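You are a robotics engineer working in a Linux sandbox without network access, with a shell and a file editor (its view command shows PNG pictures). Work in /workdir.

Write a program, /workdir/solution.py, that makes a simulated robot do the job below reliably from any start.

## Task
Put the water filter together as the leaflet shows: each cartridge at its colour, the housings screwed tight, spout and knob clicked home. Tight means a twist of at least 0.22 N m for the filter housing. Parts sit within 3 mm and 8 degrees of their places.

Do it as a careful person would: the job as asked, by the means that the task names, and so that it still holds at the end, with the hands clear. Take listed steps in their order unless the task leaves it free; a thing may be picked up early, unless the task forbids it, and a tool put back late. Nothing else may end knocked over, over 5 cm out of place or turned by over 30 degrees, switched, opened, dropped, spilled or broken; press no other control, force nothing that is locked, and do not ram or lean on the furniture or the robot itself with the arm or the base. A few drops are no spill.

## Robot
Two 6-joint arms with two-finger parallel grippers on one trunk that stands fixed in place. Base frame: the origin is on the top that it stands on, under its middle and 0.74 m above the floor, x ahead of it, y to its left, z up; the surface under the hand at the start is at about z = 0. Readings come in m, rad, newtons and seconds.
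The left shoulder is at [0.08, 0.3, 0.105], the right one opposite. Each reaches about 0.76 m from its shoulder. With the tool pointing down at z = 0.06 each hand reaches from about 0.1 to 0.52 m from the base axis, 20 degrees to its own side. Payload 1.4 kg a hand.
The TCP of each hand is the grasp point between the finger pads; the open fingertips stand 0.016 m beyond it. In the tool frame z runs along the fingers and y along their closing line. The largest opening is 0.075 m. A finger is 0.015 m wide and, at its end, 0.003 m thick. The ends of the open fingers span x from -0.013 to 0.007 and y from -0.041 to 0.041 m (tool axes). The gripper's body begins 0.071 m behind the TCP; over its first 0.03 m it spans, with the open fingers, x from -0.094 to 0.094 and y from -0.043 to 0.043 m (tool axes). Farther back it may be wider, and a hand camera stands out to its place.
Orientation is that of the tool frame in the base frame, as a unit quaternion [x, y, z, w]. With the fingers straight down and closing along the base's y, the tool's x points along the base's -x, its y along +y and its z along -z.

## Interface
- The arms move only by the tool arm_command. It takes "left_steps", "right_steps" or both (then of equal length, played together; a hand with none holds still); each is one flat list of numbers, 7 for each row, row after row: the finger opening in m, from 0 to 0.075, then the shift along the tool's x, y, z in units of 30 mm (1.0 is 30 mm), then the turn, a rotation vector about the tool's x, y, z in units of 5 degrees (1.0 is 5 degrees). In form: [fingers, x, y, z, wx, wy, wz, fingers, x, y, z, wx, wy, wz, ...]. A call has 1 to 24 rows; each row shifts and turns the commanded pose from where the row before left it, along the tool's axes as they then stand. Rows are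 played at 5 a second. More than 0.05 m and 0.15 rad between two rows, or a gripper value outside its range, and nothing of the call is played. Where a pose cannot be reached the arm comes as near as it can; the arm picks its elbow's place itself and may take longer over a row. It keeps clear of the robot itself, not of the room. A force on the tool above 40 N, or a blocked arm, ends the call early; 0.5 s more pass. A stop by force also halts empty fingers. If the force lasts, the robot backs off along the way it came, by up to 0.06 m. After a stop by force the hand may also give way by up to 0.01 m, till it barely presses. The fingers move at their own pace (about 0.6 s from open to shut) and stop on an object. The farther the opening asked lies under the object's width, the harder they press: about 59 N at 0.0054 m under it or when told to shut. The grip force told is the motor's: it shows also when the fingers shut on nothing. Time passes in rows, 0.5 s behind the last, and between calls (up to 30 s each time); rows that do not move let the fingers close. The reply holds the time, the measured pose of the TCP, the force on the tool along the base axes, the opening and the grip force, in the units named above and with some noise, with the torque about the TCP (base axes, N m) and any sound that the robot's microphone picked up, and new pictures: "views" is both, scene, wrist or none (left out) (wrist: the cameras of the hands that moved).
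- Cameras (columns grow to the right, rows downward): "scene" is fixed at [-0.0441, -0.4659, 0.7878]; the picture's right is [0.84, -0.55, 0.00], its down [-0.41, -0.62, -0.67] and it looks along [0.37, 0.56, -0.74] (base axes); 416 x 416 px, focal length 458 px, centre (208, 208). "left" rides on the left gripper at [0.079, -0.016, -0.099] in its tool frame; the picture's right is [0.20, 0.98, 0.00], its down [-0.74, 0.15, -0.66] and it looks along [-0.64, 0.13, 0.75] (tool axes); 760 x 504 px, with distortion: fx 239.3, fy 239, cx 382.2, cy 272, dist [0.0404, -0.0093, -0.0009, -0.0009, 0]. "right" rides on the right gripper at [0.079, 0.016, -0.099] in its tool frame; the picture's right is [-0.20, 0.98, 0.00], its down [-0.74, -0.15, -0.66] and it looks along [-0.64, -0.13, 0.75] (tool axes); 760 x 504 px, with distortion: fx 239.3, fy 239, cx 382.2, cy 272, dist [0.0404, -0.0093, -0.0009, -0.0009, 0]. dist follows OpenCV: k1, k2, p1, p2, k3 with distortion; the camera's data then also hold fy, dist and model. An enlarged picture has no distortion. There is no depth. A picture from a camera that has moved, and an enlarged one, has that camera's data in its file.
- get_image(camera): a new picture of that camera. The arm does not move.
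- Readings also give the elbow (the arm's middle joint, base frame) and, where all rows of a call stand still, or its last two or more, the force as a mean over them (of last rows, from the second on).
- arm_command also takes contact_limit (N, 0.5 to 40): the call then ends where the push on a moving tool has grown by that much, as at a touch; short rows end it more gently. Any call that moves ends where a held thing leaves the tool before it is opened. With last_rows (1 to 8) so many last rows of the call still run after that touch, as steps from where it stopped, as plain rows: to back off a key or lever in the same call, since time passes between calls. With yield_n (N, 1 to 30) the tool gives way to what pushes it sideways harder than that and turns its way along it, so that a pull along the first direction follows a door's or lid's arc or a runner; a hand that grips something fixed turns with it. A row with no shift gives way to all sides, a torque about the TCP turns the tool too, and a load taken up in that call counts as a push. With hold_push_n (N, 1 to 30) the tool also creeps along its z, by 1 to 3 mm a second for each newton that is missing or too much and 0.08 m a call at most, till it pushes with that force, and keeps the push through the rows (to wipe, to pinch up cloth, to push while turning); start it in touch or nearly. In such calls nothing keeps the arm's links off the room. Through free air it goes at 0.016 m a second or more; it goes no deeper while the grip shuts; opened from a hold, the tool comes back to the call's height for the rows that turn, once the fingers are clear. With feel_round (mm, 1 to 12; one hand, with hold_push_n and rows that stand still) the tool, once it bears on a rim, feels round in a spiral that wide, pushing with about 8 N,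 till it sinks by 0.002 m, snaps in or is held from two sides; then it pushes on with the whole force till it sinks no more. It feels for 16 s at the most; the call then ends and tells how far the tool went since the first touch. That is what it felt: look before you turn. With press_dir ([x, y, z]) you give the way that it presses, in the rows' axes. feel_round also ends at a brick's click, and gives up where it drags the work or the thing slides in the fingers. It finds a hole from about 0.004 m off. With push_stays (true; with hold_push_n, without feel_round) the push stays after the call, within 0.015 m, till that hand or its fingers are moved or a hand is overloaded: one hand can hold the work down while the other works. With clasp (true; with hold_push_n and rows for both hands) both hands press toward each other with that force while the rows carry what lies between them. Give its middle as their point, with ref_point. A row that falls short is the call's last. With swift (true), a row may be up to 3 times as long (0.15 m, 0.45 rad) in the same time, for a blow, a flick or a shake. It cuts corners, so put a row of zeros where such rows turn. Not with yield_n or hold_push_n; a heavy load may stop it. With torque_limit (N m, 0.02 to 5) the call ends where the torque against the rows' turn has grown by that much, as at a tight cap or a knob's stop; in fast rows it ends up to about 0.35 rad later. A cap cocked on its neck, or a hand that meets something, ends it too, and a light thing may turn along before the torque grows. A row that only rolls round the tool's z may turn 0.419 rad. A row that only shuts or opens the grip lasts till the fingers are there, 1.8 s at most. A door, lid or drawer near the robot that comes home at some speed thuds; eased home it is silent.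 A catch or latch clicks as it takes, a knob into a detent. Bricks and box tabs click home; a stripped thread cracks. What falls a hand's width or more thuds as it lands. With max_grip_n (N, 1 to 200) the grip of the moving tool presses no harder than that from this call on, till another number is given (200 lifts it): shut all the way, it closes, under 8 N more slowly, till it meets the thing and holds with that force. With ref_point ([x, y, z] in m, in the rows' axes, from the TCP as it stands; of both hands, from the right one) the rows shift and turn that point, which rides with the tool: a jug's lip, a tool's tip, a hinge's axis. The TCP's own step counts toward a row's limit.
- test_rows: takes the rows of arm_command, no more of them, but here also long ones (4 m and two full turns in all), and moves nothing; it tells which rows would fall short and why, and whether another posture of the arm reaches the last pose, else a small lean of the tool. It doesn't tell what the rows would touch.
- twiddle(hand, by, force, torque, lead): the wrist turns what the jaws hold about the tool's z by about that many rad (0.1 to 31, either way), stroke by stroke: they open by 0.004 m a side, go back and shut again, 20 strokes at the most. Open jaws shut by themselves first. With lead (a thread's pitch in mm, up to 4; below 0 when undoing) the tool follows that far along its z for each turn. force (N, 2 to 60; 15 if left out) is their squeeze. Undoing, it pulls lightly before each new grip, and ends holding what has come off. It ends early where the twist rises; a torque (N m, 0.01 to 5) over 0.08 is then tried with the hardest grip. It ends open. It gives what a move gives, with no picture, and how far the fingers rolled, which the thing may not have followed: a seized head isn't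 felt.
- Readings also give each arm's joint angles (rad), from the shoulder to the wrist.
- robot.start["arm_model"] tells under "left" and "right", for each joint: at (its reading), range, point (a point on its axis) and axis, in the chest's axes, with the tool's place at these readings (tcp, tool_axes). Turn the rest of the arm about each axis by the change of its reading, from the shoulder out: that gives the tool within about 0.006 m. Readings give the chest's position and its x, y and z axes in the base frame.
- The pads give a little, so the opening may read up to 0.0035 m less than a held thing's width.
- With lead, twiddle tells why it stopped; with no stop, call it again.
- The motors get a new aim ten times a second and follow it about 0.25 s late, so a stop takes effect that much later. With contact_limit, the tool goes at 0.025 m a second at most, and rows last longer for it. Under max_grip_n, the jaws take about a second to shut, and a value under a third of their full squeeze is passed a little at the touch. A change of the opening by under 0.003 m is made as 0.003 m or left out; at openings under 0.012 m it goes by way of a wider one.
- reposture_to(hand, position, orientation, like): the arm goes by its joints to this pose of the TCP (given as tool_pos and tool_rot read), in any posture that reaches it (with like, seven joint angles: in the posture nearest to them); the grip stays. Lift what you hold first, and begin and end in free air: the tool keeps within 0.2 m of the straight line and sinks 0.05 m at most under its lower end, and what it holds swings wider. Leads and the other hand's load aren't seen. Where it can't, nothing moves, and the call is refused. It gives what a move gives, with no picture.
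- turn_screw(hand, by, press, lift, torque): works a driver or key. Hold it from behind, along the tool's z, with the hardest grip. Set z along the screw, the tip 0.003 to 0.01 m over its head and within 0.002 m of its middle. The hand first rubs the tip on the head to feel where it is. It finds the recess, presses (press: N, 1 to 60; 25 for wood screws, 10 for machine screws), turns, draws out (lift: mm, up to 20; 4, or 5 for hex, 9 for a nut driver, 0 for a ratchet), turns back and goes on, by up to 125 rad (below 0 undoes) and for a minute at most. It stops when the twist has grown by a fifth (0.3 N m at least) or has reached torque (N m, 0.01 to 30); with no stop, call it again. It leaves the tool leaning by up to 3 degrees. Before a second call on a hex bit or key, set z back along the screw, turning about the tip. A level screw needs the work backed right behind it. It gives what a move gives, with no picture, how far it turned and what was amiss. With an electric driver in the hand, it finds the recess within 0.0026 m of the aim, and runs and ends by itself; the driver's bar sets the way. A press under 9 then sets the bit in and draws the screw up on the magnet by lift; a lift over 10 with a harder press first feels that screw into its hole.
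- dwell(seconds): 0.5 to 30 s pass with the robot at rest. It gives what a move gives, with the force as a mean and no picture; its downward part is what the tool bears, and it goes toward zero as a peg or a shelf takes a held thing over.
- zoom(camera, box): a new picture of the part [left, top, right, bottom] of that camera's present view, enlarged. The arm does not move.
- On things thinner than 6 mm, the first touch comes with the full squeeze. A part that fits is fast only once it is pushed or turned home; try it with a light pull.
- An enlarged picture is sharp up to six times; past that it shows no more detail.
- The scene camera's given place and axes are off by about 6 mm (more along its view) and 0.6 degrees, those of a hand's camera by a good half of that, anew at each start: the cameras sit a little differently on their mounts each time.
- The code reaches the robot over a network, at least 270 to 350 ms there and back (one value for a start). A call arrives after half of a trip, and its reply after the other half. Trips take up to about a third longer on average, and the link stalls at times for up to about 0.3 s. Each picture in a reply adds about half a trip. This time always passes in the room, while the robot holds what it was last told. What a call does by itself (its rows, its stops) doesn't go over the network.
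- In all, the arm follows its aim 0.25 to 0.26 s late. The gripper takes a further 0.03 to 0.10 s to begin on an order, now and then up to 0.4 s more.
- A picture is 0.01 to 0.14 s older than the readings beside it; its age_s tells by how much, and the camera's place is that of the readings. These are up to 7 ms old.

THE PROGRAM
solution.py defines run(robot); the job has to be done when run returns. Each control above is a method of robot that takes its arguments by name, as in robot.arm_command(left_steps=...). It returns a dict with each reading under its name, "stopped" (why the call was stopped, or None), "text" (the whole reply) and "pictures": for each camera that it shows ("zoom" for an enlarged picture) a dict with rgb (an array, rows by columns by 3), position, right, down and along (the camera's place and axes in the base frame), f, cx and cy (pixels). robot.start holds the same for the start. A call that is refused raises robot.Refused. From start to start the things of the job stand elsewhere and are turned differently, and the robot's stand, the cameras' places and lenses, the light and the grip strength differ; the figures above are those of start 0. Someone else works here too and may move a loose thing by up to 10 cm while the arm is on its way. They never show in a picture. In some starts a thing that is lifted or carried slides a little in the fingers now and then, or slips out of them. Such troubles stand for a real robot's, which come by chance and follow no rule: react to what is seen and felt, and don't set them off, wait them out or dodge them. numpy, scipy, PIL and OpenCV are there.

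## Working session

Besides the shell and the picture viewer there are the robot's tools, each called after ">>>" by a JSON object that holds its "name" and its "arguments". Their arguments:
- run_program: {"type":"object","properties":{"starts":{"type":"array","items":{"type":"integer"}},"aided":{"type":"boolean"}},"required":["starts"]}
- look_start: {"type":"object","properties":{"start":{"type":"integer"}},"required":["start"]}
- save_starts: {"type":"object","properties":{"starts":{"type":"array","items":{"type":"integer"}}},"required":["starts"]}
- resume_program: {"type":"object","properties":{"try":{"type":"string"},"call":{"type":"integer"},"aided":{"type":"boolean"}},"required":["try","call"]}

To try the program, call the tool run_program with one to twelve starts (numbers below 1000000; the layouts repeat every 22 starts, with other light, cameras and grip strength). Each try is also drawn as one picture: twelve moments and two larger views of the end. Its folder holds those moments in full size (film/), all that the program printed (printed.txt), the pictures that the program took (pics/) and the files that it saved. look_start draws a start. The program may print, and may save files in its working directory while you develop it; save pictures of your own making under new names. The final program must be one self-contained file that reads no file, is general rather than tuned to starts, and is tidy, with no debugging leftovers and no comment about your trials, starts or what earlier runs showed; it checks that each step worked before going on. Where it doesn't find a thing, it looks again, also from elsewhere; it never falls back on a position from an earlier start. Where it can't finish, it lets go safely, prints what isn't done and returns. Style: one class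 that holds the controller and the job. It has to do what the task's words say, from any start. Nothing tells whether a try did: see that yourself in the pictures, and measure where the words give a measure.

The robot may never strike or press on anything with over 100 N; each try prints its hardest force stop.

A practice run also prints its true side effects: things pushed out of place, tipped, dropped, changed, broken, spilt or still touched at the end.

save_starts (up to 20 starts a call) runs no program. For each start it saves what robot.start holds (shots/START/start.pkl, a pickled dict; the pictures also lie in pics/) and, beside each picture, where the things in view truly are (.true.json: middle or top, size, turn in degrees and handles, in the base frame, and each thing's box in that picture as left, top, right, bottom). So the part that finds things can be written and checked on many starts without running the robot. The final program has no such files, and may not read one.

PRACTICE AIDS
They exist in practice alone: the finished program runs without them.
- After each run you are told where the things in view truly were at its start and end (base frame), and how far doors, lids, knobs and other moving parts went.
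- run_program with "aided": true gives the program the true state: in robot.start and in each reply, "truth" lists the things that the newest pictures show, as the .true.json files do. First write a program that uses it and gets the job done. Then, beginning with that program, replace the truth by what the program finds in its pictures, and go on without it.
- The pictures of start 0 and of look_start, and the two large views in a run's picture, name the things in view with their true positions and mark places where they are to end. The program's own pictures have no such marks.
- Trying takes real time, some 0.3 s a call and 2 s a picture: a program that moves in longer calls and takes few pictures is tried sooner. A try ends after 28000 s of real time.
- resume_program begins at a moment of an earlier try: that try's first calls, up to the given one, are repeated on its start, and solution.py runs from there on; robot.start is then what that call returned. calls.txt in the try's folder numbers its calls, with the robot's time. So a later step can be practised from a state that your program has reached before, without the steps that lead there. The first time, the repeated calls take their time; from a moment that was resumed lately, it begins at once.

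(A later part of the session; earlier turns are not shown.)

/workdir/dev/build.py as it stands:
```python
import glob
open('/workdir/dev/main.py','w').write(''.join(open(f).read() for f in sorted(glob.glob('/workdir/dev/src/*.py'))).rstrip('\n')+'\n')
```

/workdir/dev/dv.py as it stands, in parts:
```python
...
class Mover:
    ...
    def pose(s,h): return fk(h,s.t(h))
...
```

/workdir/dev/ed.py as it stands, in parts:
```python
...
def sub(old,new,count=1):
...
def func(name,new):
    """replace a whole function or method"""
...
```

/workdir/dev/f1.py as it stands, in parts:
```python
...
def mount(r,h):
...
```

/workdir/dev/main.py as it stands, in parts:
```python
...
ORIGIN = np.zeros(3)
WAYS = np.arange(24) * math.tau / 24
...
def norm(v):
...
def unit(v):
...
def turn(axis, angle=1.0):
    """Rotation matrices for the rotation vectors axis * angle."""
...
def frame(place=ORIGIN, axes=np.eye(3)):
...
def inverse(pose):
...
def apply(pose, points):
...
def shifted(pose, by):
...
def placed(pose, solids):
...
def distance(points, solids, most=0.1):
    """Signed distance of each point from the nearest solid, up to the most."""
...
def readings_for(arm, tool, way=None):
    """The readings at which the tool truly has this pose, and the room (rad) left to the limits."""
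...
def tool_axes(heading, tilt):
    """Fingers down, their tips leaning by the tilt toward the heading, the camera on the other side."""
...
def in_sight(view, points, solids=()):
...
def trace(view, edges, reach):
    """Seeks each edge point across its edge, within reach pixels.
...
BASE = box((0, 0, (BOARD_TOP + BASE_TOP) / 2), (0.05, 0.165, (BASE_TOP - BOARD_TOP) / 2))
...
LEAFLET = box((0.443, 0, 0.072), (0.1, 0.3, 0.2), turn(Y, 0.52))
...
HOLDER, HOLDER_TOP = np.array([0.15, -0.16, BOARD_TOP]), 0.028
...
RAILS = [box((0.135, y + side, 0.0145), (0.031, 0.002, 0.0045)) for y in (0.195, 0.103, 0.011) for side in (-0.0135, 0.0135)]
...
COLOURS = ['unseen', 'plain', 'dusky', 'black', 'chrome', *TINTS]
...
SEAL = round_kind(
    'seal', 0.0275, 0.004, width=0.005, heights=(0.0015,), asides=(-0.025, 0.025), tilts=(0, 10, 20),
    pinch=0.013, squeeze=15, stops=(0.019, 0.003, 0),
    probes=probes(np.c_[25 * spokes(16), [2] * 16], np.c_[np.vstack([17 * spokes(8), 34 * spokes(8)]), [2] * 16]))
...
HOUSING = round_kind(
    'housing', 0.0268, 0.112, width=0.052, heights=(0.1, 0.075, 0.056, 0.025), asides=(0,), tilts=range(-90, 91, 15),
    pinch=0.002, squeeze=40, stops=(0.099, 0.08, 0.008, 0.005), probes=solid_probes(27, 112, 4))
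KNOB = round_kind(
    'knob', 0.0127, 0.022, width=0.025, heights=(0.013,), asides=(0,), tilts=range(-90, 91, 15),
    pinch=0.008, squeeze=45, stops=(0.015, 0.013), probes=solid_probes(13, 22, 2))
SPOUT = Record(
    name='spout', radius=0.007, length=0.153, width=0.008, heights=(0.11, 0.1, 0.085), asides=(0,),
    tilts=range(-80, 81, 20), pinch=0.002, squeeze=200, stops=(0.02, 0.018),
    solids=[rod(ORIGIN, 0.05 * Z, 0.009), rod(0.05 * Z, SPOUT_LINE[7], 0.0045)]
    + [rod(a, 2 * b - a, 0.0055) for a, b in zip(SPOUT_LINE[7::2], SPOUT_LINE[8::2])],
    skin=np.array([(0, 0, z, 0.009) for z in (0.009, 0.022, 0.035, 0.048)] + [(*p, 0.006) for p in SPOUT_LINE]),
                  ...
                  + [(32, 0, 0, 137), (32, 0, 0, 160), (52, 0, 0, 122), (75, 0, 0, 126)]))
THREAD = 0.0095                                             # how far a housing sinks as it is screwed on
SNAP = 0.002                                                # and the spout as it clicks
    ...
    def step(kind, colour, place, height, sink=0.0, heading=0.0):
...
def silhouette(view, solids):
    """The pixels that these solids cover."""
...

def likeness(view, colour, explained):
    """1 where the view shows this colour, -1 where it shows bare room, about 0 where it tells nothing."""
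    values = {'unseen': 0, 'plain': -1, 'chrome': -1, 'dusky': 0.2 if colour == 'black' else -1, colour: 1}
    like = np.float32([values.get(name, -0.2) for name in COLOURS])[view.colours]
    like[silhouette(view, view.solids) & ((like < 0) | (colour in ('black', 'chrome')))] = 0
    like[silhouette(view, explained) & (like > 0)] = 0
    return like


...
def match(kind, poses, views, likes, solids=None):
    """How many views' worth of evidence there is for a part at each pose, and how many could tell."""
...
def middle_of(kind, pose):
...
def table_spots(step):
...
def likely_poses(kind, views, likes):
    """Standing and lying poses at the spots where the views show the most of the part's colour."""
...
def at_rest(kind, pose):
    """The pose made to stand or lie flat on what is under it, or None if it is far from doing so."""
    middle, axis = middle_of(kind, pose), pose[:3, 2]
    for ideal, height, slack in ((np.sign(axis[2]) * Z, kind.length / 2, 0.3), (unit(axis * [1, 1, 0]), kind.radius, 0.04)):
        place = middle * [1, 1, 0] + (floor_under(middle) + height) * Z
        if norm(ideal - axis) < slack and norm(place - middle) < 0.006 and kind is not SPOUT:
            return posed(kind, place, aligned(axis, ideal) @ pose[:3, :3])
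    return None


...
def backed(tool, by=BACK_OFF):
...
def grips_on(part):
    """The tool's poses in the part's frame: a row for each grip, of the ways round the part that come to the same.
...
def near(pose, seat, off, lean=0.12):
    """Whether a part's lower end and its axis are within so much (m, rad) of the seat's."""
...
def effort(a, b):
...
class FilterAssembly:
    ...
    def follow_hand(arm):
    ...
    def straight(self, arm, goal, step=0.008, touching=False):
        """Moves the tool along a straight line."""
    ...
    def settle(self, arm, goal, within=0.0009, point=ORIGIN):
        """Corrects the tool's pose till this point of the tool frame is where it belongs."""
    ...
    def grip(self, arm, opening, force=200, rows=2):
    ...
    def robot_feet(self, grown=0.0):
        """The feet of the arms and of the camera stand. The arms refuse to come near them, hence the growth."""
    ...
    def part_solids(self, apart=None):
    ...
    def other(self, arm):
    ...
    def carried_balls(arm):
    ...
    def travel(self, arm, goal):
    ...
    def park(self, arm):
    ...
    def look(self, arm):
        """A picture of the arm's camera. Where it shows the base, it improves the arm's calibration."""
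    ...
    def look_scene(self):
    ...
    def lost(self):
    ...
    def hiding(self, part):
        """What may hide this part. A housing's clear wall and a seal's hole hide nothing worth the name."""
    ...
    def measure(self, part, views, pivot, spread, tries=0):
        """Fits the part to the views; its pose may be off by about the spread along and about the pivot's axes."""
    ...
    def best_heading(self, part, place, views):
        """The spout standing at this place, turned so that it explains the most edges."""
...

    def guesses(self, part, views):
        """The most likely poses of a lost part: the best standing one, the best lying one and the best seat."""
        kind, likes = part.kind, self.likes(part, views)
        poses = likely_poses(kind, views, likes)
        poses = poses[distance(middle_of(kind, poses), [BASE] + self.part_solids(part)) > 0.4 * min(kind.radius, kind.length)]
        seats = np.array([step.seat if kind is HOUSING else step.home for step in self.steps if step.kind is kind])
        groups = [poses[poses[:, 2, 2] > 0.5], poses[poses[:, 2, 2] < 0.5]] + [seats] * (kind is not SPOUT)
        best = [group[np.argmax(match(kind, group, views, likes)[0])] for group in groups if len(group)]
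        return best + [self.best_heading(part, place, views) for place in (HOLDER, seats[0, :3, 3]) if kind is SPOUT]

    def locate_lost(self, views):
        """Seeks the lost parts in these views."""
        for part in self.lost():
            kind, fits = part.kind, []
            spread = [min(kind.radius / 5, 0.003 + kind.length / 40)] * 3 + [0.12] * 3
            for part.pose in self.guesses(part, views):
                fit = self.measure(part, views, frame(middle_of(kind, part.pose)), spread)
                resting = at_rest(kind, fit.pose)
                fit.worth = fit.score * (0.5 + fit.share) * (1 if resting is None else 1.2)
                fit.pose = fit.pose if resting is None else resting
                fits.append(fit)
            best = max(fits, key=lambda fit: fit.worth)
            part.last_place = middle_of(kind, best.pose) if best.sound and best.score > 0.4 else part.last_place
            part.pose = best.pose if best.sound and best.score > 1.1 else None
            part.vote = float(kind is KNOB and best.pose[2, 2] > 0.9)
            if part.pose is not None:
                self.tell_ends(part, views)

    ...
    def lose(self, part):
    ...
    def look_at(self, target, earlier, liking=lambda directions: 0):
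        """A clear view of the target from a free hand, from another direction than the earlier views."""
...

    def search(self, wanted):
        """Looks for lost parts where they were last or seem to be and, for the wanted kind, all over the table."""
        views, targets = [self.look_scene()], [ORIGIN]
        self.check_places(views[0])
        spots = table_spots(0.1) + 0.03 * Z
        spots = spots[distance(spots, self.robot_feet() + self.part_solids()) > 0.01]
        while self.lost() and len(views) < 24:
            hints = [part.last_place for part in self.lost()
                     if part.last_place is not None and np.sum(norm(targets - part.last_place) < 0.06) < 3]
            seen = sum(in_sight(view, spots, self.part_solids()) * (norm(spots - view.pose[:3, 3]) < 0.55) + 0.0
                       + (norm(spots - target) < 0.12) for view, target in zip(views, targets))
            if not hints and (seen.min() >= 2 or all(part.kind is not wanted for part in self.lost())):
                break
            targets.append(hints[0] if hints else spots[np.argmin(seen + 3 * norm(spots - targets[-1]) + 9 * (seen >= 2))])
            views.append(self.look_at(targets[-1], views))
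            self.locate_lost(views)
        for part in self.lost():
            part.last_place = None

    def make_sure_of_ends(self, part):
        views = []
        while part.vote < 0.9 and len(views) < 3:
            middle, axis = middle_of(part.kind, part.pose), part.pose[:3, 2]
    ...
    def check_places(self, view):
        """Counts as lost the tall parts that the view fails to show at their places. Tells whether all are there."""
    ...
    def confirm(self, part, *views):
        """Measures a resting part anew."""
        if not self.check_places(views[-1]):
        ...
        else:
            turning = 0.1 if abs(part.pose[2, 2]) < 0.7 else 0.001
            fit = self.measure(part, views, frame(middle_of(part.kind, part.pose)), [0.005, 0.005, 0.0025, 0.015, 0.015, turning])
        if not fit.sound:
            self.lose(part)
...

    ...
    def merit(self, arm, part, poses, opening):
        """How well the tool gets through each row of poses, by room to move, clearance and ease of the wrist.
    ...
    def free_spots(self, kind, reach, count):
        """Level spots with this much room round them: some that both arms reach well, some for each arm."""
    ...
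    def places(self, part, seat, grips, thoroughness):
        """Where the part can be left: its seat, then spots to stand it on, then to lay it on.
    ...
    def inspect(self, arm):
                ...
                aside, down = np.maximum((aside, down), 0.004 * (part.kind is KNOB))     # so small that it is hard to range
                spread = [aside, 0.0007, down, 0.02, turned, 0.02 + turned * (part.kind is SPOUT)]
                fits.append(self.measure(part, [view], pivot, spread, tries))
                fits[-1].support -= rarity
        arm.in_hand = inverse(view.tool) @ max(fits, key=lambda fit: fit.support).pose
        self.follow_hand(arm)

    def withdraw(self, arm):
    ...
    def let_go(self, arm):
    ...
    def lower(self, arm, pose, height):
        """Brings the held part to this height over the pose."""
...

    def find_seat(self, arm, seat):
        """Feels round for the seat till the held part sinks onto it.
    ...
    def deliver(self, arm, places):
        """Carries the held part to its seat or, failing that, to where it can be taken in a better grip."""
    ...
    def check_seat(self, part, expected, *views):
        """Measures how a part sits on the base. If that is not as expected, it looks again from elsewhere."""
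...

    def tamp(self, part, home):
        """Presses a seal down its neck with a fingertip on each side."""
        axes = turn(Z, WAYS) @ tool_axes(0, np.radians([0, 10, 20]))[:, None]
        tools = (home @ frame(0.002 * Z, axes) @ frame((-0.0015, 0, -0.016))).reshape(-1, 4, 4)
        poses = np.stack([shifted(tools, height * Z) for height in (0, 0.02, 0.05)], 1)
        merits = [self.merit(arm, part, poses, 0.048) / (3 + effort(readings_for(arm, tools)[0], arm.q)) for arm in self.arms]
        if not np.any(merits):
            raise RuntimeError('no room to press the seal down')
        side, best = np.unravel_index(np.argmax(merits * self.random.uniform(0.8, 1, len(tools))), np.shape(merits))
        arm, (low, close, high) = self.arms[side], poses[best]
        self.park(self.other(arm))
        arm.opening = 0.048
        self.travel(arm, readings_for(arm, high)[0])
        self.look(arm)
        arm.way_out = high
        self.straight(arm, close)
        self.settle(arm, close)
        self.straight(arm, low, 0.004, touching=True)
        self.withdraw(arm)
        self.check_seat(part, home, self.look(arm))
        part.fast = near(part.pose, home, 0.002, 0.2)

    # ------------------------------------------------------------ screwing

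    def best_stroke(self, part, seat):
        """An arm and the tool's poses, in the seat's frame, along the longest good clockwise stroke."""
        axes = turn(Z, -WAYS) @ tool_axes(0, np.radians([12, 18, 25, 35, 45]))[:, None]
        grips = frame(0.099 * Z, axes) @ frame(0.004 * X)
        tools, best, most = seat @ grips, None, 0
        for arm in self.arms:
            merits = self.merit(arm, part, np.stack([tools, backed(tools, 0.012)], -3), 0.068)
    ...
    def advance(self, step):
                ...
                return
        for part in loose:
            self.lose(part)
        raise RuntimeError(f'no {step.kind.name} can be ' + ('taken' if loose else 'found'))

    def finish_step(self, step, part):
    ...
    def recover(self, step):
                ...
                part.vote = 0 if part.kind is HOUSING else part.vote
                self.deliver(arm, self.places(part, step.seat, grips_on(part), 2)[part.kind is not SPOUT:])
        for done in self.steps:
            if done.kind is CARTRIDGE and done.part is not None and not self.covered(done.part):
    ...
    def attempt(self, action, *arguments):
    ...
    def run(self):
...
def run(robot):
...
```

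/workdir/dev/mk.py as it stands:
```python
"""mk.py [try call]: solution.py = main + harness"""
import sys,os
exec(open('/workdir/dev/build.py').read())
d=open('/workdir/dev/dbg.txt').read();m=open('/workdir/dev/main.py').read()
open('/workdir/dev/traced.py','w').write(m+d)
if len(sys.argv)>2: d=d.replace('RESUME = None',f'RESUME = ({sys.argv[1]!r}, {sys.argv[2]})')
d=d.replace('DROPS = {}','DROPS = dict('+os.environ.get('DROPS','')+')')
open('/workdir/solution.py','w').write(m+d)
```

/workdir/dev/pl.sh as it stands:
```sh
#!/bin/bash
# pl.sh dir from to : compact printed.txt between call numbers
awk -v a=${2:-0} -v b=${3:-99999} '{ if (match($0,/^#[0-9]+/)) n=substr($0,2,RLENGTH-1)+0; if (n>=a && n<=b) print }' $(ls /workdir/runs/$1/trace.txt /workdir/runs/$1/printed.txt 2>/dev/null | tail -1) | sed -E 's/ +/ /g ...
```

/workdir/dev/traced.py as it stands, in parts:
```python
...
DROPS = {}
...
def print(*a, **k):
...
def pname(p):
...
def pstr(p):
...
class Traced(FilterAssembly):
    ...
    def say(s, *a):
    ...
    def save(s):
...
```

```bash
cd /workdir/dev; cat > w7.py <<'E'
import glob,re,numpy as np
R={}
for f in sorted(glob.glob('/workdir/runs/0[34][3-9]*/trace.txt')):
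    if f.split('/')[-2][:3] not in('035','036','043','044'): continue
    kind=None
    for l in open(f):
        m=re.search(r's take \w+ (\w+)',l)
        if m: kind=m[1]
        m=re.search(r'inspect H(\d).*share ([\d.]+) of (\d+).*ERR \[([^\]]*)\]',l)
        if m: R.setdefault(kind,[]).append((float(m[2]),int(m[3]),np.linalg.norm([float(x) for x in m[4].split()]),int(m[1]),f.split('/')[-2]))
for k,v in R.items():
    v.sort();print(k,len(v),'pct',np.percentile([x[0] for x in v],[2,5,10,50]));print('  low',[(a,b,round(c),h,d[2:3]+d[9:]) for a,b,c,h,d in v[:14]]);print('  bad',[(a,b,round(c),h,d[2:3]+d[9:]) for a,b,c,h,d in v if c>8])
E
python w7.py
```

```text
seal 303 pct [0.3512 0.47   0.842  1.    ]
  low [(0.22, 9, 103, 0, '439'), (0.31, 36, 73, 0, '439'), (0.32, 41, 88, 0, '439'), (0.32, 44, 65, 0, '439'), (0.35, 31, 70, 0, '439'), (0.35, 34, 21, 0, '423'), (0.35, 43, 85, 0, '439'), (0.38, 13, 113, 0, '439'), (0.38, 42, 93, 0, '439'), (0.41, 39, 81, 1, '439'), (0.42, 33, 22, 0, '423'), (0.45, 11, 111, 1, '439'), (0.46, 13, 116, 0, '439'), (0.46, 26, 66, 2, '439')]
  bad [(0.22, 9, 103, 0, '439'), (0.31, 36, 73, 0, '439'), (0.32, 41, 88, 0, '439'), (0.32, 44, 65, 0, '439'), (0.35, 31, 70, 0, '439'), (0.35, 34, 21, 0, '423'), (0.35, 43, 85, 0, '439'), (0.38, 13, 113, 0, '439'), (0.38, 42, 93, 0, '439'), (0.41, 39, 81, 1, '439'), (0.42, 33, 22, 0, '423'), (0.45, 11, 111, 1, '439'), (0.46, 13, 116, 0, '439'), (0.46, 26, 66, 2, '439'), (0.46, 39, 47, 0, '439'), (0.47, 36, 57, 1, '439'), (0.47, 36, 60, 0, '439'), (0.5, 34, 23, 3, '423'), (0.56, 32, 21, 0, '423'), (0.61, 38, 42, 0, '439'), (0.61, 38, 47, 2, '439'), (0.62, 8, 100, 2, '439'), (0.68, 37, 37, 0, '439'), (0.81, 36, 32, 0, '439'), (0.83, 36, 22, 0, '439'), (0.86, 36, 25, 0, '439'), (0.89, 35, 29, 0, '439'),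 (0.89, 37, 18, 0, '439'), (0.95, 37, 11, 0, '439'), (0.97, 37, 15, 0, '439')]
cartridge 222 pct [0.8342 0.8705 0.901  0.97  ]
  low [(0.69, 26, 1, 0, '426'), (0.79, 47, 3, 0, '613'), (0.8, 49, 3, 0, '613'), (0.81, 47, 1, 0, '612'), (0.83, 46, 3, 0, '612'), (0.84, 43, 1, 0, '424'), (0.85, 40, 1, 0, '55'), (0.85, 53, 4, 0, '612'), (0.85, 62, 3, 0, '426'), (0.86, 49, 2, 0, '613'), (0.87, 53, 1, 0, '612'), (0.87, 61, 3, 0, '426'), (0.88, 56, 2, 0, '315'), (0.88, 57, 1, 0, '433')]
  bad []
housing 408 pct [0.74 0.77 0.8  0.91]
  low [(0.61, 57, 3, 0, '310'), (0.63, 62, 9, 0, '433'), (0.68, 63, 2, 0, '55'), (0.69, 59, 1, 0, '426'), (0.69, 61, 2, 0, '433'), (0.7, 64, 1, 0, '316'), (0.72, 50, 3, 0, '612'), (0.72, 58, 3, 0, '62'), (0.74, 53, 2, 0, '55'), (0.74, 57, 1, 0, '612'), (0.74, 58, 2, 0, '426'), (0.74, 58, 3, 0, '426'), (0.74, 61, 2, 0, '317'), (0.74, 62, 1, 0, '55')]
  bad [(0.63, 62, 9, 0, '433')]
knob 71 pct [0.804 0.815 0.85  0.95 ]
  low [(0.57, 21, 1, 0, '426'), (0.8, 25, 3, 0, '69'), (0.81, 26, 1, 0, '428'), (0.81, 27, 1, 0, '57'), (0.82, 22, 7, 0, '310'), (0.83, 23, 2, 0, '433'), (0.84, 19, 3, 0, '310'), (0.85, 20, 1, 0, '613'), (0.85, 20, 3, 0, '58'), (0.85, 26, 1, 0, '428'), (0.86, 21, 1, 0, '612'), (0.86, 21, 2, 0, '310'), (0.86, 21, 5, 0, '310'), (0.88, 25, 2, 0, '424')]
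  bad [(1.0, 21, 8, 0, '55'), (1.0, 24, 8, 0, '318')]
spout 59 pct [0.6216 0.648  0.66   0.85  ]
  low [(0.61, 66, 2, 0, '424'), (0.62, 66, 6, 0, '614'), (0.63, 63, 5, 0, '614'), (0.65, 68, 3, 0, '50'), (0.65, 74, 1, 0, '58'), (0.66, 59, 3, 0, '614'), (0.66, 64, 3, 2, '614'), (0.67, 69, 3, 0, '423'), (0.71, 69, 2, 0, '428'), (0.72, 71, 3, 0, '433'), (0.73, 59, 3, 0, '614'), (0.74, 66, 2, 0, '319'), (0.74, 66, 6, 0, '614'), (0.74, 70, 2, 0, '426')]
  bad []
```

```bash
cd /workdir/dev; cat > e.py <<'E'
from ed import *
func('likeness','''def likeness(view, colour, explained, screens):
    """1 where the view shows this colour, -1 where it shows bare room, about 0 where it tells nothing."""
    values = {'unseen': 0, 'plain': -1, 'chrome': -1, 'dusky': 0.2 if colour == 'black' else -1, colour: 1}
    like = np.float32([values.get(name, -0.2) for name in COLOURS])[view.colours]
    like[silhouette(view, view.solids + screens) & (like < 0)] = 0
    like[silhouette(view, explained + view.solids * (colour in ('black', 'chrome'))) & (like > 0)] = 0
    return like
''')
func('likes','''    def likes(self, part, views, screens=()):
        """Where the views show the part's colour, but for where other things explain that or screens may hide it."""
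        explained = [solid for other in self.parts if part.colour in (other.colour, 'chrome') and other is not part
                     and other.pose is not None for solid in placed(other.pose, other.kind.solids)]
        explained += {'black': RAILS, 'chrome': RAILS + [BASE, LEAFLET]}.get(part.colour, [])
        return [likeness(view, part.colour, explained, list(screens)) for view in views]
''')
func('guesses','''    def guesses(self, part, views):
        """The most likely poses of a lost part: the best standing one, the best lying one and the best on a seat."""
        kind, solids = part.kind, [BASE] + self.part_solids(part)
        likes = self.likes(part, views, solids)
        poses = likely_poses(kind, views, likes)
        poses = poses[distance(middle_of(kind, poses), solids) > 0.4 * min(kind.radius, kind.length)]
        seats = np.array([step.seat if kind is HOUSING else step.home for step in self.steps if step.kind is kind])
        groups = [poses[poses[:, 2, 2] > 0.5], poses[poses[:, 2, 2] < 0.5]] + [seats] * (kind is not SPOUT)
        groups += [(seats[:, None] @ frame(ORIGIN, turn(Z, WAYS)) @ ASKEW).reshape(-1, 4, 4)] * (kind is SEAL)
        best = [group[np.argmax(match(kind, group, views, likes)[0])] for group in groups if len(group)]
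        return best + [self.best_heading(part, place, views) for place in (HOLDER, seats[0, :3, 3]) if kind is SPOUT]
''')
sub("""THREAD = 0.0095 ""","""ASKEW = frame((0.0065, 0, 0.009), turn(Y, 0.38))            # a seal that hangs on the rim of its neck
THREAD = 0.0095 """)
sub("""                fit = self.measure(part, views, frame(middle_of(kind, part.pose)), spread)
                resting""","""                outline, solids = apply(part.pose, kind.skin[:, :3]), self.hiding(part)
                seeing = [view for view in views if in_sight(view, outline, solids).any()] or views[-1:]
                fit = self.measure(part, seeing, frame(middle_of(kind, part.pose)), spread)
                resting""")
sub("""    for ideal, height, slack in ((np.sign(axis[2]) * Z, kind.length / 2, 0.3), (unit(axis * [1, 1, 0]), kind.radius, 0.04)):
""","""    standing = np.sign(axis[2]) * Z, kind.length / 2, 0.09 if kind is SEAL else 0.3
    for ideal, height, slack in (standing, (unit(axis * [1, 1, 0]), kind.radius, 0.04)):
""")
sub("""            fit = self.measure(part, views, frame(middle_of(part.kind, part.pose)), [0.005, 0.005, 0.0025, 0.015, 0.015, turning])
""","""            lean = 0.05 if at_rest(part.kind, part.pose) is None else 0.015
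            fit = self.measure(part, views, frame(middle_of(part.kind, part.pose)), [0.005, 0.005, 0.0025, lean, lean, turning])
""")
func('search','''    def search(self, wanted):
        """Looks for lost parts where they were last or seem to be and, for the wanted kind, ever farther from there."""
        views, targets = [self.look_scene()], [ORIGIN]
        self.check_places(views[0])
        solids = [BASE] + self.part_solids()
        spots = table_spots(0.04) + 0.012 * Z
        spots = spots[distance(spots, self.robot_feet() + solids) > 0.01]
        last = [part.last_place for part in self.lost() if part.kind is wanted and part.last_place is not None] + [ORIGIN]
        seen = np.zeros(len(spots))
        while self.lost() and len(views) < 24:
            hints = [part.last_place for part in self.lost()
                     if part.last_place is not None and np.sum(norm(targets - part.last_place) < 0.06) < 3]
            if not hints and (seen.min() >= 2 or all(part.kind is not wanted for part in self.lost())):
                break
            targets.append(hints[0] if hints else spots[np.argmin(seen + 4 * norm(spots - last[0]) + 9 * (seen >= 2))])
            views.append(self.look_at(targets[-1], views))
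            seen += in_sight(views[-1], spots, solids) * (norm(spots - views[-1].pose[:3, 3]) < 0.55)
            seen += norm(spots - targets[-1]) < 0.07
            self.locate_lost(views)
        for part in self.lost():
            part.last_place = None
''')
sub("""        for part in loose:
            self.lose(part)
        raise""","""        for part in loose:
            self.lose(part)
        step.tries += 4
        raise""")
sub("""                spread = [aside, 0.0007, down, 0.02, turned, 0.02 + turned * (part.kind is SPOUT)]
""","""                rolled = turned * (part.kind is SEAL and rarity > 20)
                spread = [aside, 0.0007, down, 0.02 + rolled, turned, 0.02 + turned * (part.kind is SPOUT)]
""")
sub("""        arm.in_hand = inverse(view.tool) @ max(fits, key=lambda fit: fit.support).pose
        self.follow_hand(arm)
""","""        best = max(fits, key=lambda fit: fit.support)
        if best.share < 0.53:
            raise RuntimeError(f'cannot make out how the {part.kind.name} sits in the fingers')
        arm.in_hand = inverse(view.tool) @ best.pose
        self.follow_hand(arm)
""")
sub("""    def find_seat(self""","""    def put_aside(self, arm):
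        \"\"\"Lays the held part on a free spot, however it sits in the fingers, to be found and taken anew.\"\"\"
        part, balls = arm.held, self.carried_balls(arm)
        tools = frame(ORIGIN, turn(Z, WAYS) @ tool_axes(0, np.radians([-30, 0, 30, 60]))[:, None]).reshape(-1, 4, 4)
        middles = middle_of(part.kind, tools @ arm.in_hand)
        falls = middles[:, 2] - np.min(apply(tools, balls[:, :3])[..., 2] - balls[:, 3], -1) + 0.002
        spots = np.reshape(self.free_spots(part.kind, norm(part.kind.skin[:, :3]).max() / 2 + 0.01, 1), (-1, 1, 3))
        tools = shifted(tools, spots + falls[:, None] * Z - middles)
        poses = np.stack([tools, shifted(tools, 0.04 * Z), backed(tools)], -3)
        merits = self.merit(arm, part, poses, arm.width + 0.016) / falls ** 2
        if not merits.any():
            raise RuntimeError(f'no room to lay the {part.kind.name} down')
        low, high, _ = poses.reshape(-1, 3, 4, 4)[merits.argmax()]
        self.travel(arm, readings_for(arm, high)[0])
        self.straight(arm, low, 0.004, touching=True)
        self.let_go(arm)
        self.lose(part)

    def find_seat(self""")
sub("""                self.deliver(arm, self.places(part, step.seat, grips_on(part), 2)[part.kind is not SPOUT:])
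""","""                places = self.places(part, step.seat, grips_on(part), 2)[part.kind is not SPOUT:]
                if not self.attempt(self.deliver, arm, places) and arm.held is not None:
                    self.withdraw(arm)
                    self.put_aside(arm)
""")
func('tamp','''    def tamp(self, part, home):
        """Presses a seal down its neck with a fingertip on each side. If it hangs askew, they only centre it."""
        off = (part.pose[:3, 3] - home[:3, 3]) * [1, 1, 0]
        askew = norm(off) > 0.003
        opening = 0.074 if askew else 0.048
        axes = turn(Z, WAYS) @ tool_axes(0, np.radians([0, 10, 20]))[:, None]
        tools = (home @ frame(0.002 * Z, axes) @ frame((-0.0015, 0, -0.016))).reshape(-1, 4, 4)
        poses = np.stack([shifted(tools, height * Z) for height in (0, 0.02, 0.05)], 1)
        merits = np.array([self.merit(arm, part, poses, opening) / (3 + effort(readings_for(arm, tools)[0], arm.q))
                           for arm in self.arms])
        merits *= (tools[:, :3, 1] @ unit(off)) ** 6 if askew else self.random.uniform(0.8, 1, len(tools))
        if not merits.any():
            raise RuntimeError('no room to press the seal down')
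        side, best = np.unravel_index(merits.argmax(), merits.shape)
        arm, (low, close, high) = self.arms[side], poses[best]
        self.park(self.other(arm))
        arm.opening = opening
        self.travel(arm, readings_for(arm, high)[0])
        self.look(arm)
        arm.way_out = high
        self.straight(arm, close)
        self.settle(arm, close)
        self.straight(arm, low, 0.004, touching=True)
        if askew:
            self.grip(arm, 0.052, 12, 6)
            self.grip(arm, 0.064)
        self.withdraw(arm)
        self.check_seat(part, home, self.look(arm))
        part.fast = near(part.pose, home, 0.002, 0.2)
''')
E
python e.py; ls ../runs/044_start23/state{12,19,20}* ../runs/044_start26/state6[5-9]*; python mk.py 044_start23 196
```

```text
../runs/044_start23/state122.pkl
../runs/044_start23/state196.pkl
../runs/044_start23/state207.pkl
../runs/044_start26/state654.pkl
../runs/044_start26/state655.pkl
../runs/044_start26/state666.pkl
```

```bash
cd /workdir/dev; python - <<'E'
s=open('/workdir/dev/dbg.txt').read()
s=s.replace("""        s.save()
        s.say('=== step'""","""        s.save()
        if [st is step for st in s.steps].index(True) > DROPS.get('until', 99):
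            s.look_scene()
            raise StopIteration
        s.say('=== step'""",1)
s=s.replace("""    job.run()
""","""    for st in job.steps:
        st.tries = min(st.tries, 2)
    try:
        job.run()
    except StopIteration:
        pass
""",1)
s=s.replace("""    def set_down(s, arm, pose):""","""    def find_seat(s, arm, seat):
        if arm.held.kind is KNOB and DROPS.get('knoberr'):
            import random
            by = random.choice([-1, 1]) * DROPS.pop('knoberr') / 1000
            arm.in_hand = shifted(arm.in_hand, by * unit(arm.in_hand[:3, 3] - arm.mount[:3, 3]))
            s.say('  TEST KNOB ERROR', by)
            s.lower(arm, seat, 0.013 + abs(by) * (by < 0))
        return super().find_seat(arm, seat)

    def put_aside(s, arm):
        s.say('PUT ASIDE', pname(arm.held))
        return super().put_aside(arm)

    def tamp(s, part, home):
        s.say('tamp', pstr(part))
        return super().tamp(part, home)

    def set_down(s, arm, pose):""",1)
open('/workdir/dev/dbg.txt','w').write(s)
E
DROPS="until=2" python mk.py 044_start23 196
```

```text
(no output)
```

>>> {"name": "resume_program", "arguments": {"try": "044_start23", "call": 196, "aided": true}}

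```text
start 23: the program ran to its end; ended at 520 s after 9 calls; force stops 0; side effects: none; picture: runs/046_start23/film.png
truly, at the start (base frame, m): housing seal middle [0.415, 0.24, 0.021], turned -90.0 degrees; sediment cartridge middle [0.254, 0.248, 0.055], turned 47.0 degrees; housing seal middle [0.415, 0.148, 0.021], turned -90.0 degrees; carbon cartridge middle [0.301, 0.327, 0.055], turned -11.0 degrees; housing seal middle [0.415, 0.056, 0.021], turned -90.0 degrees; ceramic cartridge middle [0.223, 0.36, 0.055], turned 135.0 degrees; filter housing middle [0.221, -0.169, 0.037], turned 86.0 degrees; filter housing middle [0.217, -0.306, 0.037], turned 172.0 degrees; filter housing middle [0.413, -0.269, 0.037], turned 91.0 degrees; filter spout middle [0.43, -0.148, 0.087], turned -90.0 degrees; flow knob middle [0.473, -0.101, 0.021], turned 45.0 degrees; grey filter board middle [0.355, 0.045, 0.014], turned -90.0 degrees; water filter base middle [0.28, 0.045, 0.046], turned -90.0 degrees; leaflet middle [0.639, 0.047, 0.133], turned -92.0 degrees
truly, at the end (base frame, m): housing seal middle [0.274, -0.004, 0.059], turned -138.0 degrees; sediment cartridge middle [0.254, 0.248, 0.055], turned 47.0 degrees; housing seal middle [0.279, 0.165, 0.048], turned -32.0 degrees; carbon cartridge middle [0.301, 0.327, 0.055], turned -11.0 degrees; housing seal middle [0.279, 0.083, 0.048], turned -40.0 degrees; ceramic cartridge middle [0.223, 0.36, 0.055], turned 135.0 degrees; filter housing middle [0.221, -0.169, 0.037], turned 86.0 degrees; filter housing middle [0.217, -0.306, 0.037], turned 172.0 degrees; filter housing middle [0.413, -0.269, 0.037], turned 91.0 degrees; filter spout middle [0.43, -0.149, 0.087], turned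 -90.0 degrees; flow knob middle [0.473, -0.101, 0.021], turned 45.0 degrees; water filter base middle [0.28, 0.045, 0.046], turned -90.0 degrees; grey filter board middle [0.355, 0.045, 0.014], turned -90.0 degrees; leaflet middle [0.639, 0.047, 0.133], turned -92.0 degrees
```

```bash
cd /workdir/dev; N=400 ./pl.sh 046_start23 196 400 | cut -c1-190 | head -70
```

```text
#196 507s === step 2 black seal try 3
#197 507s tamp [0. -44. 53.5] ax [0. 0. 1000.]
#199 510s look l 176 0.95 
#203 518s look l 177 0.95 
 black seal n1 12 0.44 0.15/0.40 [0.1 -44.6 44.4] ax [-8. -6. 1000.] moved [0. -0.6 -1.1] ERR [6. 4.4 -12.6] tilt 0.6/23
#203 518s === step 2 black seal try 4
#205 518s end; cpu 3
```

```bash
cd /workdir/dev; cat > w8.py <<'E'
from rp import *
import collections
R=collections.defaultdict(list)
for f in sorted(glob.glob('/workdir/runs/0[34][3-9]*/trace.txt')):
    d=f.split('/')[-2]
    if d[:3] not in('035','036','043','044'): continue
    for l in open(f):
        m=re.search(r'measure \w+ (\w+) n1 good (\d+) share ([\d.]+) score ([-\d.]+)/([-\d.]+) (UNSOUND)? *\[([^\]]*)\].*ERR \[([^\]]*)\]',l)
        if m:
            p=np.array([float(x) for x in m[7].split()]);e=np.linalg.norm([float(x) for x in m[8].split()])
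            on=abs(p[0])<30 and p[2]>40 and abs(p[1])<150
            R[m[1],on].append((float(m[3]),int(m[2]),m[4]+'/'+m[5],'U' if m[6] else '',round(e),d[2:3]+d[9:]))
for k in sorted(R):
    v=sorted(R[k]);ok=[x for x in v if x[4]<7];bad=[x for x in v if x[4]>=7 and not x[3]]
    print(k,len(v),np.percentile([x[0] for x in ok],[2,5,10,50]).round(2));print('  low ok',ok[:8]);print('  bad sound',bad[-10:])
E
python w8.py
```

```text
('cartridge', np.False_) 82 [0.84 0.88 0.89 0.94]
  low ok [(0.77, 56, '0.87/1.00', '', 1, '612'), (0.83, 54, '0.00/0.00', '', 2, '69'), (0.85, 68, '0.88/1.00', '', 2, '433'), (0.88, 46, '0.83/0.83', '', 1, '426'), (0.88, 63, '0.88/1.00', '', 1, '424'), (0.88, 73, '1.00/1.00', '', 1, '62'), (0.89, 62, '0.88/1.00', '', 0, '424'), (0.89, 66, '1.00/1.00', '', 2, '424')]
  bad sound []
('cartridge', np.True_) 155 [0.62 0.66 0.73 0.93]
  low ok [(0.43, 26, '0.00/0.00', '', 1, '611'), (0.43, 26, '0.00/0.00', '', 1, '62'), (0.46, 28, '0.00/0.00', '', 1, '611'), (0.62, 37, '0.00/0.00', '', 1, '62'), (0.63, 26, '0.00/0.00', '', 1, '69'), (0.63, 38, '0.00/0.00', '', 2, '433'), (0.64, 39, '0.00/0.00', '', 1, '611'), (0.65, 42, '0.00/0.00', '', 3, '433')]
  bad sound []
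('housing', np.False_) 209 [0.74 0.77 0.79 0.89]
  low ok [(0.68, 56, '0.68/1.00', '', 5, '433'), (0.71, 60, '0.81/0.95', '', 2, '612'), (0.73, 60, '0.68/1.00', '', 6, '433'), (0.73, 61, '0.70/0.90', '', 2, '316'), (0.74, 61, '0.68/1.00', '', 2, '433'), (0.74, 64, '0.73/1.00', '', 6, '319'), (0.75, 63, '0.62/0.71', '', 1, '58'), (0.76, 47, '0.55/0.83', '', 1, '614')]
  bad sound []
('housing', np.True_) 155 [0.81 0.83 0.86 0.91]
  low ok [(0.78, 68, '0.75/0.75', '', 2, '50'), (0.8, 53, '0.37/0.50', '', 0, '62'), (0.8, 70, '0.67/0.80', '', 1, '614'), (0.81, 69, '0.87/1.00', '', 1, '613'), (0.83, 44, '0.39/0.68', '', 2, '58'), (0.83, 50, '0.63/0.93', '', 2, '318'), (0.83, 60, '0.35/0.98', '', 3, '433'), (0.83, 68, '0.35/0.80', '', 2, '50')]
  bad sound []
('knob', np.False_) 33 [0.56 0.59 0.66 0.88]
  low ok [(0.55, 23, '0.67/0.78', '', 2, '426'), (0.57, 24, '0.67/0.78', '', 1, '433'), (0.62, 26, '0.53/0.93', '', 3, '310'), (0.67, 28, '0.76/0.83', '', 2, '426'), (0.69, 29, '1.00/1.00', '', 1, '613'), (0.69, 29, '1.00/1.00', '', 1, '69'), (0.71, 30, '1.00/1.00', '', 2, '428'), (0.73, 30, '0.91/0.91', '', 2, '315')]
  bad sound [(1.0, 42, '1.00/1.00', '', 9, '310'), (1.0, 42, '1.00/1.00', '', 11, '310'), (1.0, 43, '1.00/1.00', '', 13, '310')]
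('knob', np.True_) 22 [0.75 0.76 0.78 0.98]
  low ok [(0.74, 31, '0.95/0.95', '', 1, '50'), (0.76, 31, '1.00/1.00', '', 1, '58'), (0.79, 33, '0.81/0.99', '', 1, '612'), (0.83, 35, '0.95/0.95', '', 1, '426'), (0.9, 38, '1.00/1.00', '', 1, '318'), (0.93, 38, '1.00/1.00', '', 1, '69'), (0.93, 39, '1.00/1.00', '', 2, '433'), (0.95, 40, '1.00/1.00', '', 2, '319')]
  bad sound []
('seal', np.False_) 79 [0.45 0.5  0.55 0.69]
  low ok [(0.42, 26, '0.46/0.69', '', 1, '428'), (0.44, 27, '0.40/0.79', '', 3, '423'), (0.45, 27, '0.67/0.75', '', 2, '428'), (0.48, 29, '0.40/0.94', '', 3, '423'), (0.5, 30, '0.52/0.82', '', 4, '423'), (0.51, 30, '0.15/0.75', 'U', 5, '423'), (0.51, 31, '0.22/0.51', '', 1, '50'), (0.53, 31, '0.54/0.64', '', 1, '428')]
  bad sound [(0.5, 30, '0.70/0.75', '', 13, '423')]
('seal', np.True_) 96 [0.37 0.82 0.89 1.  ]
  low ok [(0.34, 10, '0.24/0.49', 'U', 5, '423'), (0.36, 10, '-0.12/0.50', 'U', 3, '310'), (0.37, 7, '0.12/0.35', 'U', 6, '310'), (0.37, 11, '-0.26/0.49', 'U', 6, '319'), (0.82, 23, '0.50/0.50', '', 2, '428'), (0.86, 25, '0.50/0.50', '', 1, '310'), (0.86, 25, '0.50/0.50', '', 2, '426'), (0.89, 25, '0.50/0.50', '', 2, '433')]
  bad sound [(0.43, 13, '0.36/0.46', '', 9, '423'), (0.53, 16, '0.56/0.56', '', 10, '423'), (0.53, 17, '0.00/0.00', '', 10, '423'), (0.7, 21, '0.50/0.50', '', 15, '423'), (0.81, 22, '-0.04/0.42', '', 8, '423'), (0.85, 22, '0.44/0.44', '', 8, '319'), (0.9, 18, '0.50/0.50', '', 7, '310')]
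('spout', np.False_) 33 [0.6  0.64 0.66 0.72]
  low ok [(0.58, 54, '0.58/0.60', '', 2, '614'), (0.62, 58, '0.62/0.60', '', 4, '614'), (0.66, 67, '0.66/0.60', '', 2, '58'), (0.66, 70, '0.72/0.60', '', 3, '424'), (0.67, 71, '0.67/0.60', '', 2, '614'), (0.67, 72, '0.67/0.60', '', 2, '50'), (0.68, 69, '0.75/0.60', '', 1, '428'), (0.69, 72, '0.78/0.60', '', 2, '319')]
  bad sound [(0.68, 65, '0.68/0.60', '', 7, '69'), (0.69, 56, '0.78/0.60', '', 8, '315'), (0.69, 74, '0.69/0.60', '', 14, '69'), (0.72, 76, '0.72/0.60', '', 8, '69')]
('spout', np.True_) 42 [0.63 0.72 0.77 0.82]
  low ok [(0.51, 46, '0.51/0.60', '', 2, '614'), (0.66, 39, '0.72/0.60', '', 6, '316'), (0.72, 58, '0.83/0.60', '', 2, '433'), (0.73, 76, '0.73/0.60', '', 2, '58'), (0.77, 81, '0.94/0.60', '', 2, '316'), (0.77, 83, '0.94/0.60', '', 1, '319'), (0.77, 83, '0.94/0.60', '', 3, '318'), (0.78, 65, '0.97/0.60', '', 3, '316')]
  bad sound []
```

```bash
cd /workdir/dev; for d in 043_start10 043_start19; do N=900 ./pl.sh $d 40 220 | cut -c1-170 | grep -B12 -A22 -m1 "seal n1.*UNSOUND \[ *-\?[0-9]\.[0-9]* .* [45][0-9]\.[0-9]* *\] ax"; echo; done
```

```text
 blue housing n15 327 0.78 3.62/4.02 [-82.5 -297.1 37.7] ax [934. 356. 2.] moved [1.6 -1.4 1. ] 
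 blue housing n15 149 0.13 -12.65/12.81 UNSOUND [-4.5 -45.5 60. ] ax [46. -8. 999.] moved [-1.9 -2. 0.9] 
 red cartridge n15 432 0.72 3.53/5.55 [-54.2 336.7 10.3] ax [-3. -2. 1000.] moved [-3.2 -4.2 0.3] 
 red cartridge n15 100 0.16 0.46/4.76 UNSOUND [-77.5 290.3 33.1] ax [440. 898. 15.] moved [2.1 2.8 6.6] 
 red cartridge n15 96 0.09 -12.38/12.93 UNSOUND [-0.9 119.4 58.8] ax [13. 12. 1000.] moved [-0.3 -0.1 -2.7] 
 yellow cartridge n15 536 0.87 8.10/8.10 [-86.3 240.9 9.8] ax [-0. 1. 1000.] moved [-0.7 -1. -0.2] 
 yellow cartridge n15 106 0.16 -0.02/7.93 UNSOUND [-109.6 200.3 22.1] ax [499. 860. 105.] moved [2.7 1.3 -0.4] 
 yellow cartridge n15 100 0.09 -12.64/12.64 UNSOUND [-0.7 119.3 59. ] ax [-15. 6. 1000.] moved [-1.4 -0.4 -2.5] 
 black cartridge n15 843 0.92 10.97/11.09 [30.8 294.4 9.8] ax [-6. -5. 1000.] moved [-0.1 0.7 -0.2] 
 black cartridge n15 190 0.20 2.46/10.71 UNSOUND [11.1 249.4 16.3] ax [372. 858. 353.] moved [1.6 3.1 5. ] 
 black cartridge n15 180 0.16 -12.60/13.39 UNSOUND [-1.3 38.9 59.5] ax [-6. -26. 1000.] moved [-1.6 -0.3 -2. ] 
 black seal n15 732 0.78 4.60/7.60 [134.7 11.1 17.8] ax [-10. -3. 1000.] moved [0.2 -1.4 -1.2] 
 black seal n15 165 0.38 -6.95/7.31 UNSOUND [2. -43.9 49.9] ax [-138. -12. 990.] moved [1.7 0.1 4.4] 
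 black seal n15 680 0.76 3.56/5.97 [134.7 102.9 17.8] ax [-9. -13. 1000.] moved [3.2 0.3 -1.2] 
 black seal n15 165 0.38 -6.95/7.31 UNSOUND [2. -43.9 49.9] ax [-138. -12. 990.] moved [1.7 0.1 4.4] 
 black seal n15 592 0.71 2.46/4.66 [134.9 194.9 17.6] ax [-10. -25. 1000.] moved [0.4 2.4 -1.4] 
 black seal n15 165 0.38 -6.95/7.31 UNSOUND [2. -43.9 49.9] ax [-138. -12. 990.] moved [1.7 0.1 4.4] 
#44 122s prepared; station [273.2 158. 0. ] ['yellow', 'black', 'red']
 chrome spout [150.8 -159.3 12.2] ax [-12. -66. 998.] vote inf 
 teal knob [202.9 -115.2 10. ] ax [0. -0. 1000.] vote 1.0 
 blue housing [59.1 -269.4 10. ] ax [-0. 0. 1000.] vote 1.92 
 blue housing [-35.5 -224.2 10. ] ax [-0. 0. 1000.] vote 3.41 
 blue housing [-82.5 -297.1 36.8] ax [934. 356. -0.] vote 1.0 
 red cartridge [-54.4 336.6 10. ] ax [-0. -0. 1000.] vote inf 
 yellow cartridge [-86.3 241. 10. ] ax [-0. 0. 1000.] vote inf 
 black cartridge [30.5 294.2 10. ] ax [0. -0. 1000.] vote inf 
 black seal [134.7 11.1 19. ] ax [-0. -0. 1000.] vote inf 
 black seal [134.7 102.8 19. ] ax [0. 0. 1000.] vote inf 
 black seal [134.9 194.9 19. ] ax [-0. -0. 1000.] vote inf 
#44 122s === step 0 black seal try 1
#45 122s take black seal [134.7 102.8 19. ] ax [0. 0. 1000.] left tilt 10 at [-25. 1.3 14.5]
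#48 161s look l 173 0.92 
 black seal n1 46 0.72 0.66/0.75 [134.7 104.3 19.2] ax [1. 1. 1000.] moved [-0. 1.5 0.2] ERR [-0.3 1.3 0.2] tilt 0.1/0
#57 176s shut 5.3 17.6
#59 178s look l 145 0.76 

 blue housing n15 266 0.76 3.04/4.11 [-27.1 -386.1 35.3] ax [-598. 801. -6.] moved [-2.1 1.7 -1.8] 
 blue housing n15 99 0.10 -9.98/9.98 UNSOUND [-7.3 134.8 91. ] ax [108. -238. 965.] moved [-1.3 1.5 30.1] 
 red cartridge n15 324 0.68 2.93/4.80 [-71.3 314.5 9.8] ax [-15. -2. 1000.] moved [0.7 -0.6 -0.2] 
 red cartridge n15 113 0.23 0.06/3.43 UNSOUND [-98. 266.2 36.4] ax [480. 874. -83.] moved [0.5 -0.9 5.5] 
 red cartridge n15 111 0.11 -10.60/10.60 UNSOUND [-1.3 119.1 59.2] ax [45. 40. 998.] moved [0.7 0.9 -2.4] 
 yellow cartridge n15 603 0.84 8.32/8.32 [-78. 200.5 9.3] ax [-1. 7. 1000.] moved [-1.1 1.8 -0.7] 
 yellow cartridge n15 73 0.10 -0.41/7.84 UNSOUND [-102.4 160.6 25. ] ax [504. 864. 18.] moved [1.5 0.5 -1.4] 
 yellow cartridge n15 112 0.11 -10.55/10.55 UNSOUND [-2. 121.2 59.9] ax [60. -44. 997.] moved [0.7 -0.8 -1.7] 
 black cartridge n15 587 0.89 7.59/8.14 [-2.3 271.8 9.6] ax [-0. -4. 1000.] moved [1.5 3.9 -0.4] 
 black cartridge n15 132 0.23 0.95/7.73 UNSOUND [-12.1 218.3 12.7] ax [175. 914. 366.] moved [-0.3 -4. 2. ] 
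 black cartridge n15 169 0.17 -10.47/11.20 UNSOUND [-1.6 121.6 60.1] ax [50. -27. 998.] moved [0.6 0.4 -1.5] 
 black seal n15 606 0.72 3.32/5.67 [135. 102.5 17.9] ax [-9. -16. 1000.] moved [0.5 -0. -1.1] 
 black seal n15 178 0.41 -6.94/6.94 UNSOUND [2.7 120.7 48.7] ax [-114. -42. 993.] moved [2.5 0.6 3.1] 
 black seal n15 535 0.67 2.71/5.04 [134.7 194.3 18.1] ax [-10. -25. 1000.] moved [0.2 1.8 -0.9] 
 black seal n15 178 0.41 -6.94/6.94 UNSOUND [2.7 120.7 48.7] ax [-114. -42. 993.] moved [2.5 0.6 3.1] 
 black seal n15 635 0.75 2.83/5.89 [134.9 10.6 17.8] ax [-10. -9. 1000.] moved [0.4 1.1 -1.2] 
 black seal n15 178 0.41 -6.94/6.94 UNSOUND [2.7 120.7 48.7] ax [-114. -42. 993.] moved [2.5 0.6 3.1] 
#43 132s prepared; station [291.6 48.6 0. ] ['yellow', 'black', 'red']
 chrome spout [151.1 -158.9 11.2] ax [-7. -71. 998.] vote inf 
 teal knob [150.4 -50.2 10. ] ax [0. -0. 1000.] vote 1.0 
 blue housing [27.2 -254. 36.8] ax [931. -364. -0.] vote 3.27 
 blue housing [-110. -268.5 36.8] ax [425. 905. 0.] vote 0.0 
 blue housing [-27.1 -386.1 36.8] ax [-598. 801. 0.] vote 0.0 
 red cartridge [-72. 314.4 10. ] ax [0. -0. 1000.] vote inf 
 yellow cartridge [-78.1 200.8 10. ] ax [-0. 0. 1000.] vote inf 
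 black cartridge [-2.3 271.6 10. ] ax [-0. -0. 1000.] vote inf 
 black seal [135. 102.5 19. ] ax [0. 0. 1000.] vote inf 
 black seal [134.7 194.3 19. ] ax [0. 0. 1000.] vote inf 
 black seal [134.9 10.6 19. ] ax [0. 0. 1000.] vote inf 
#43 132s === step 0 black seal try 1
#44 132s take black seal [135. 102.5 19. ] ax [0. 0. 1000.] left tilt 10 at [-25. 1.3 14.5]
#47 171s look l 169 0.9 
 black seal n1 47 0.76 0.63/0.72 [134.5 104.6 19.4] ax [-0. 2. 1000.] moved [-0.4 2.1 0.4] ERR [-0.5 1.6 0.4] tilt 0.1/0
#50 179s shut 5.3 19.0
#52 181s look l 151 0.78 
```

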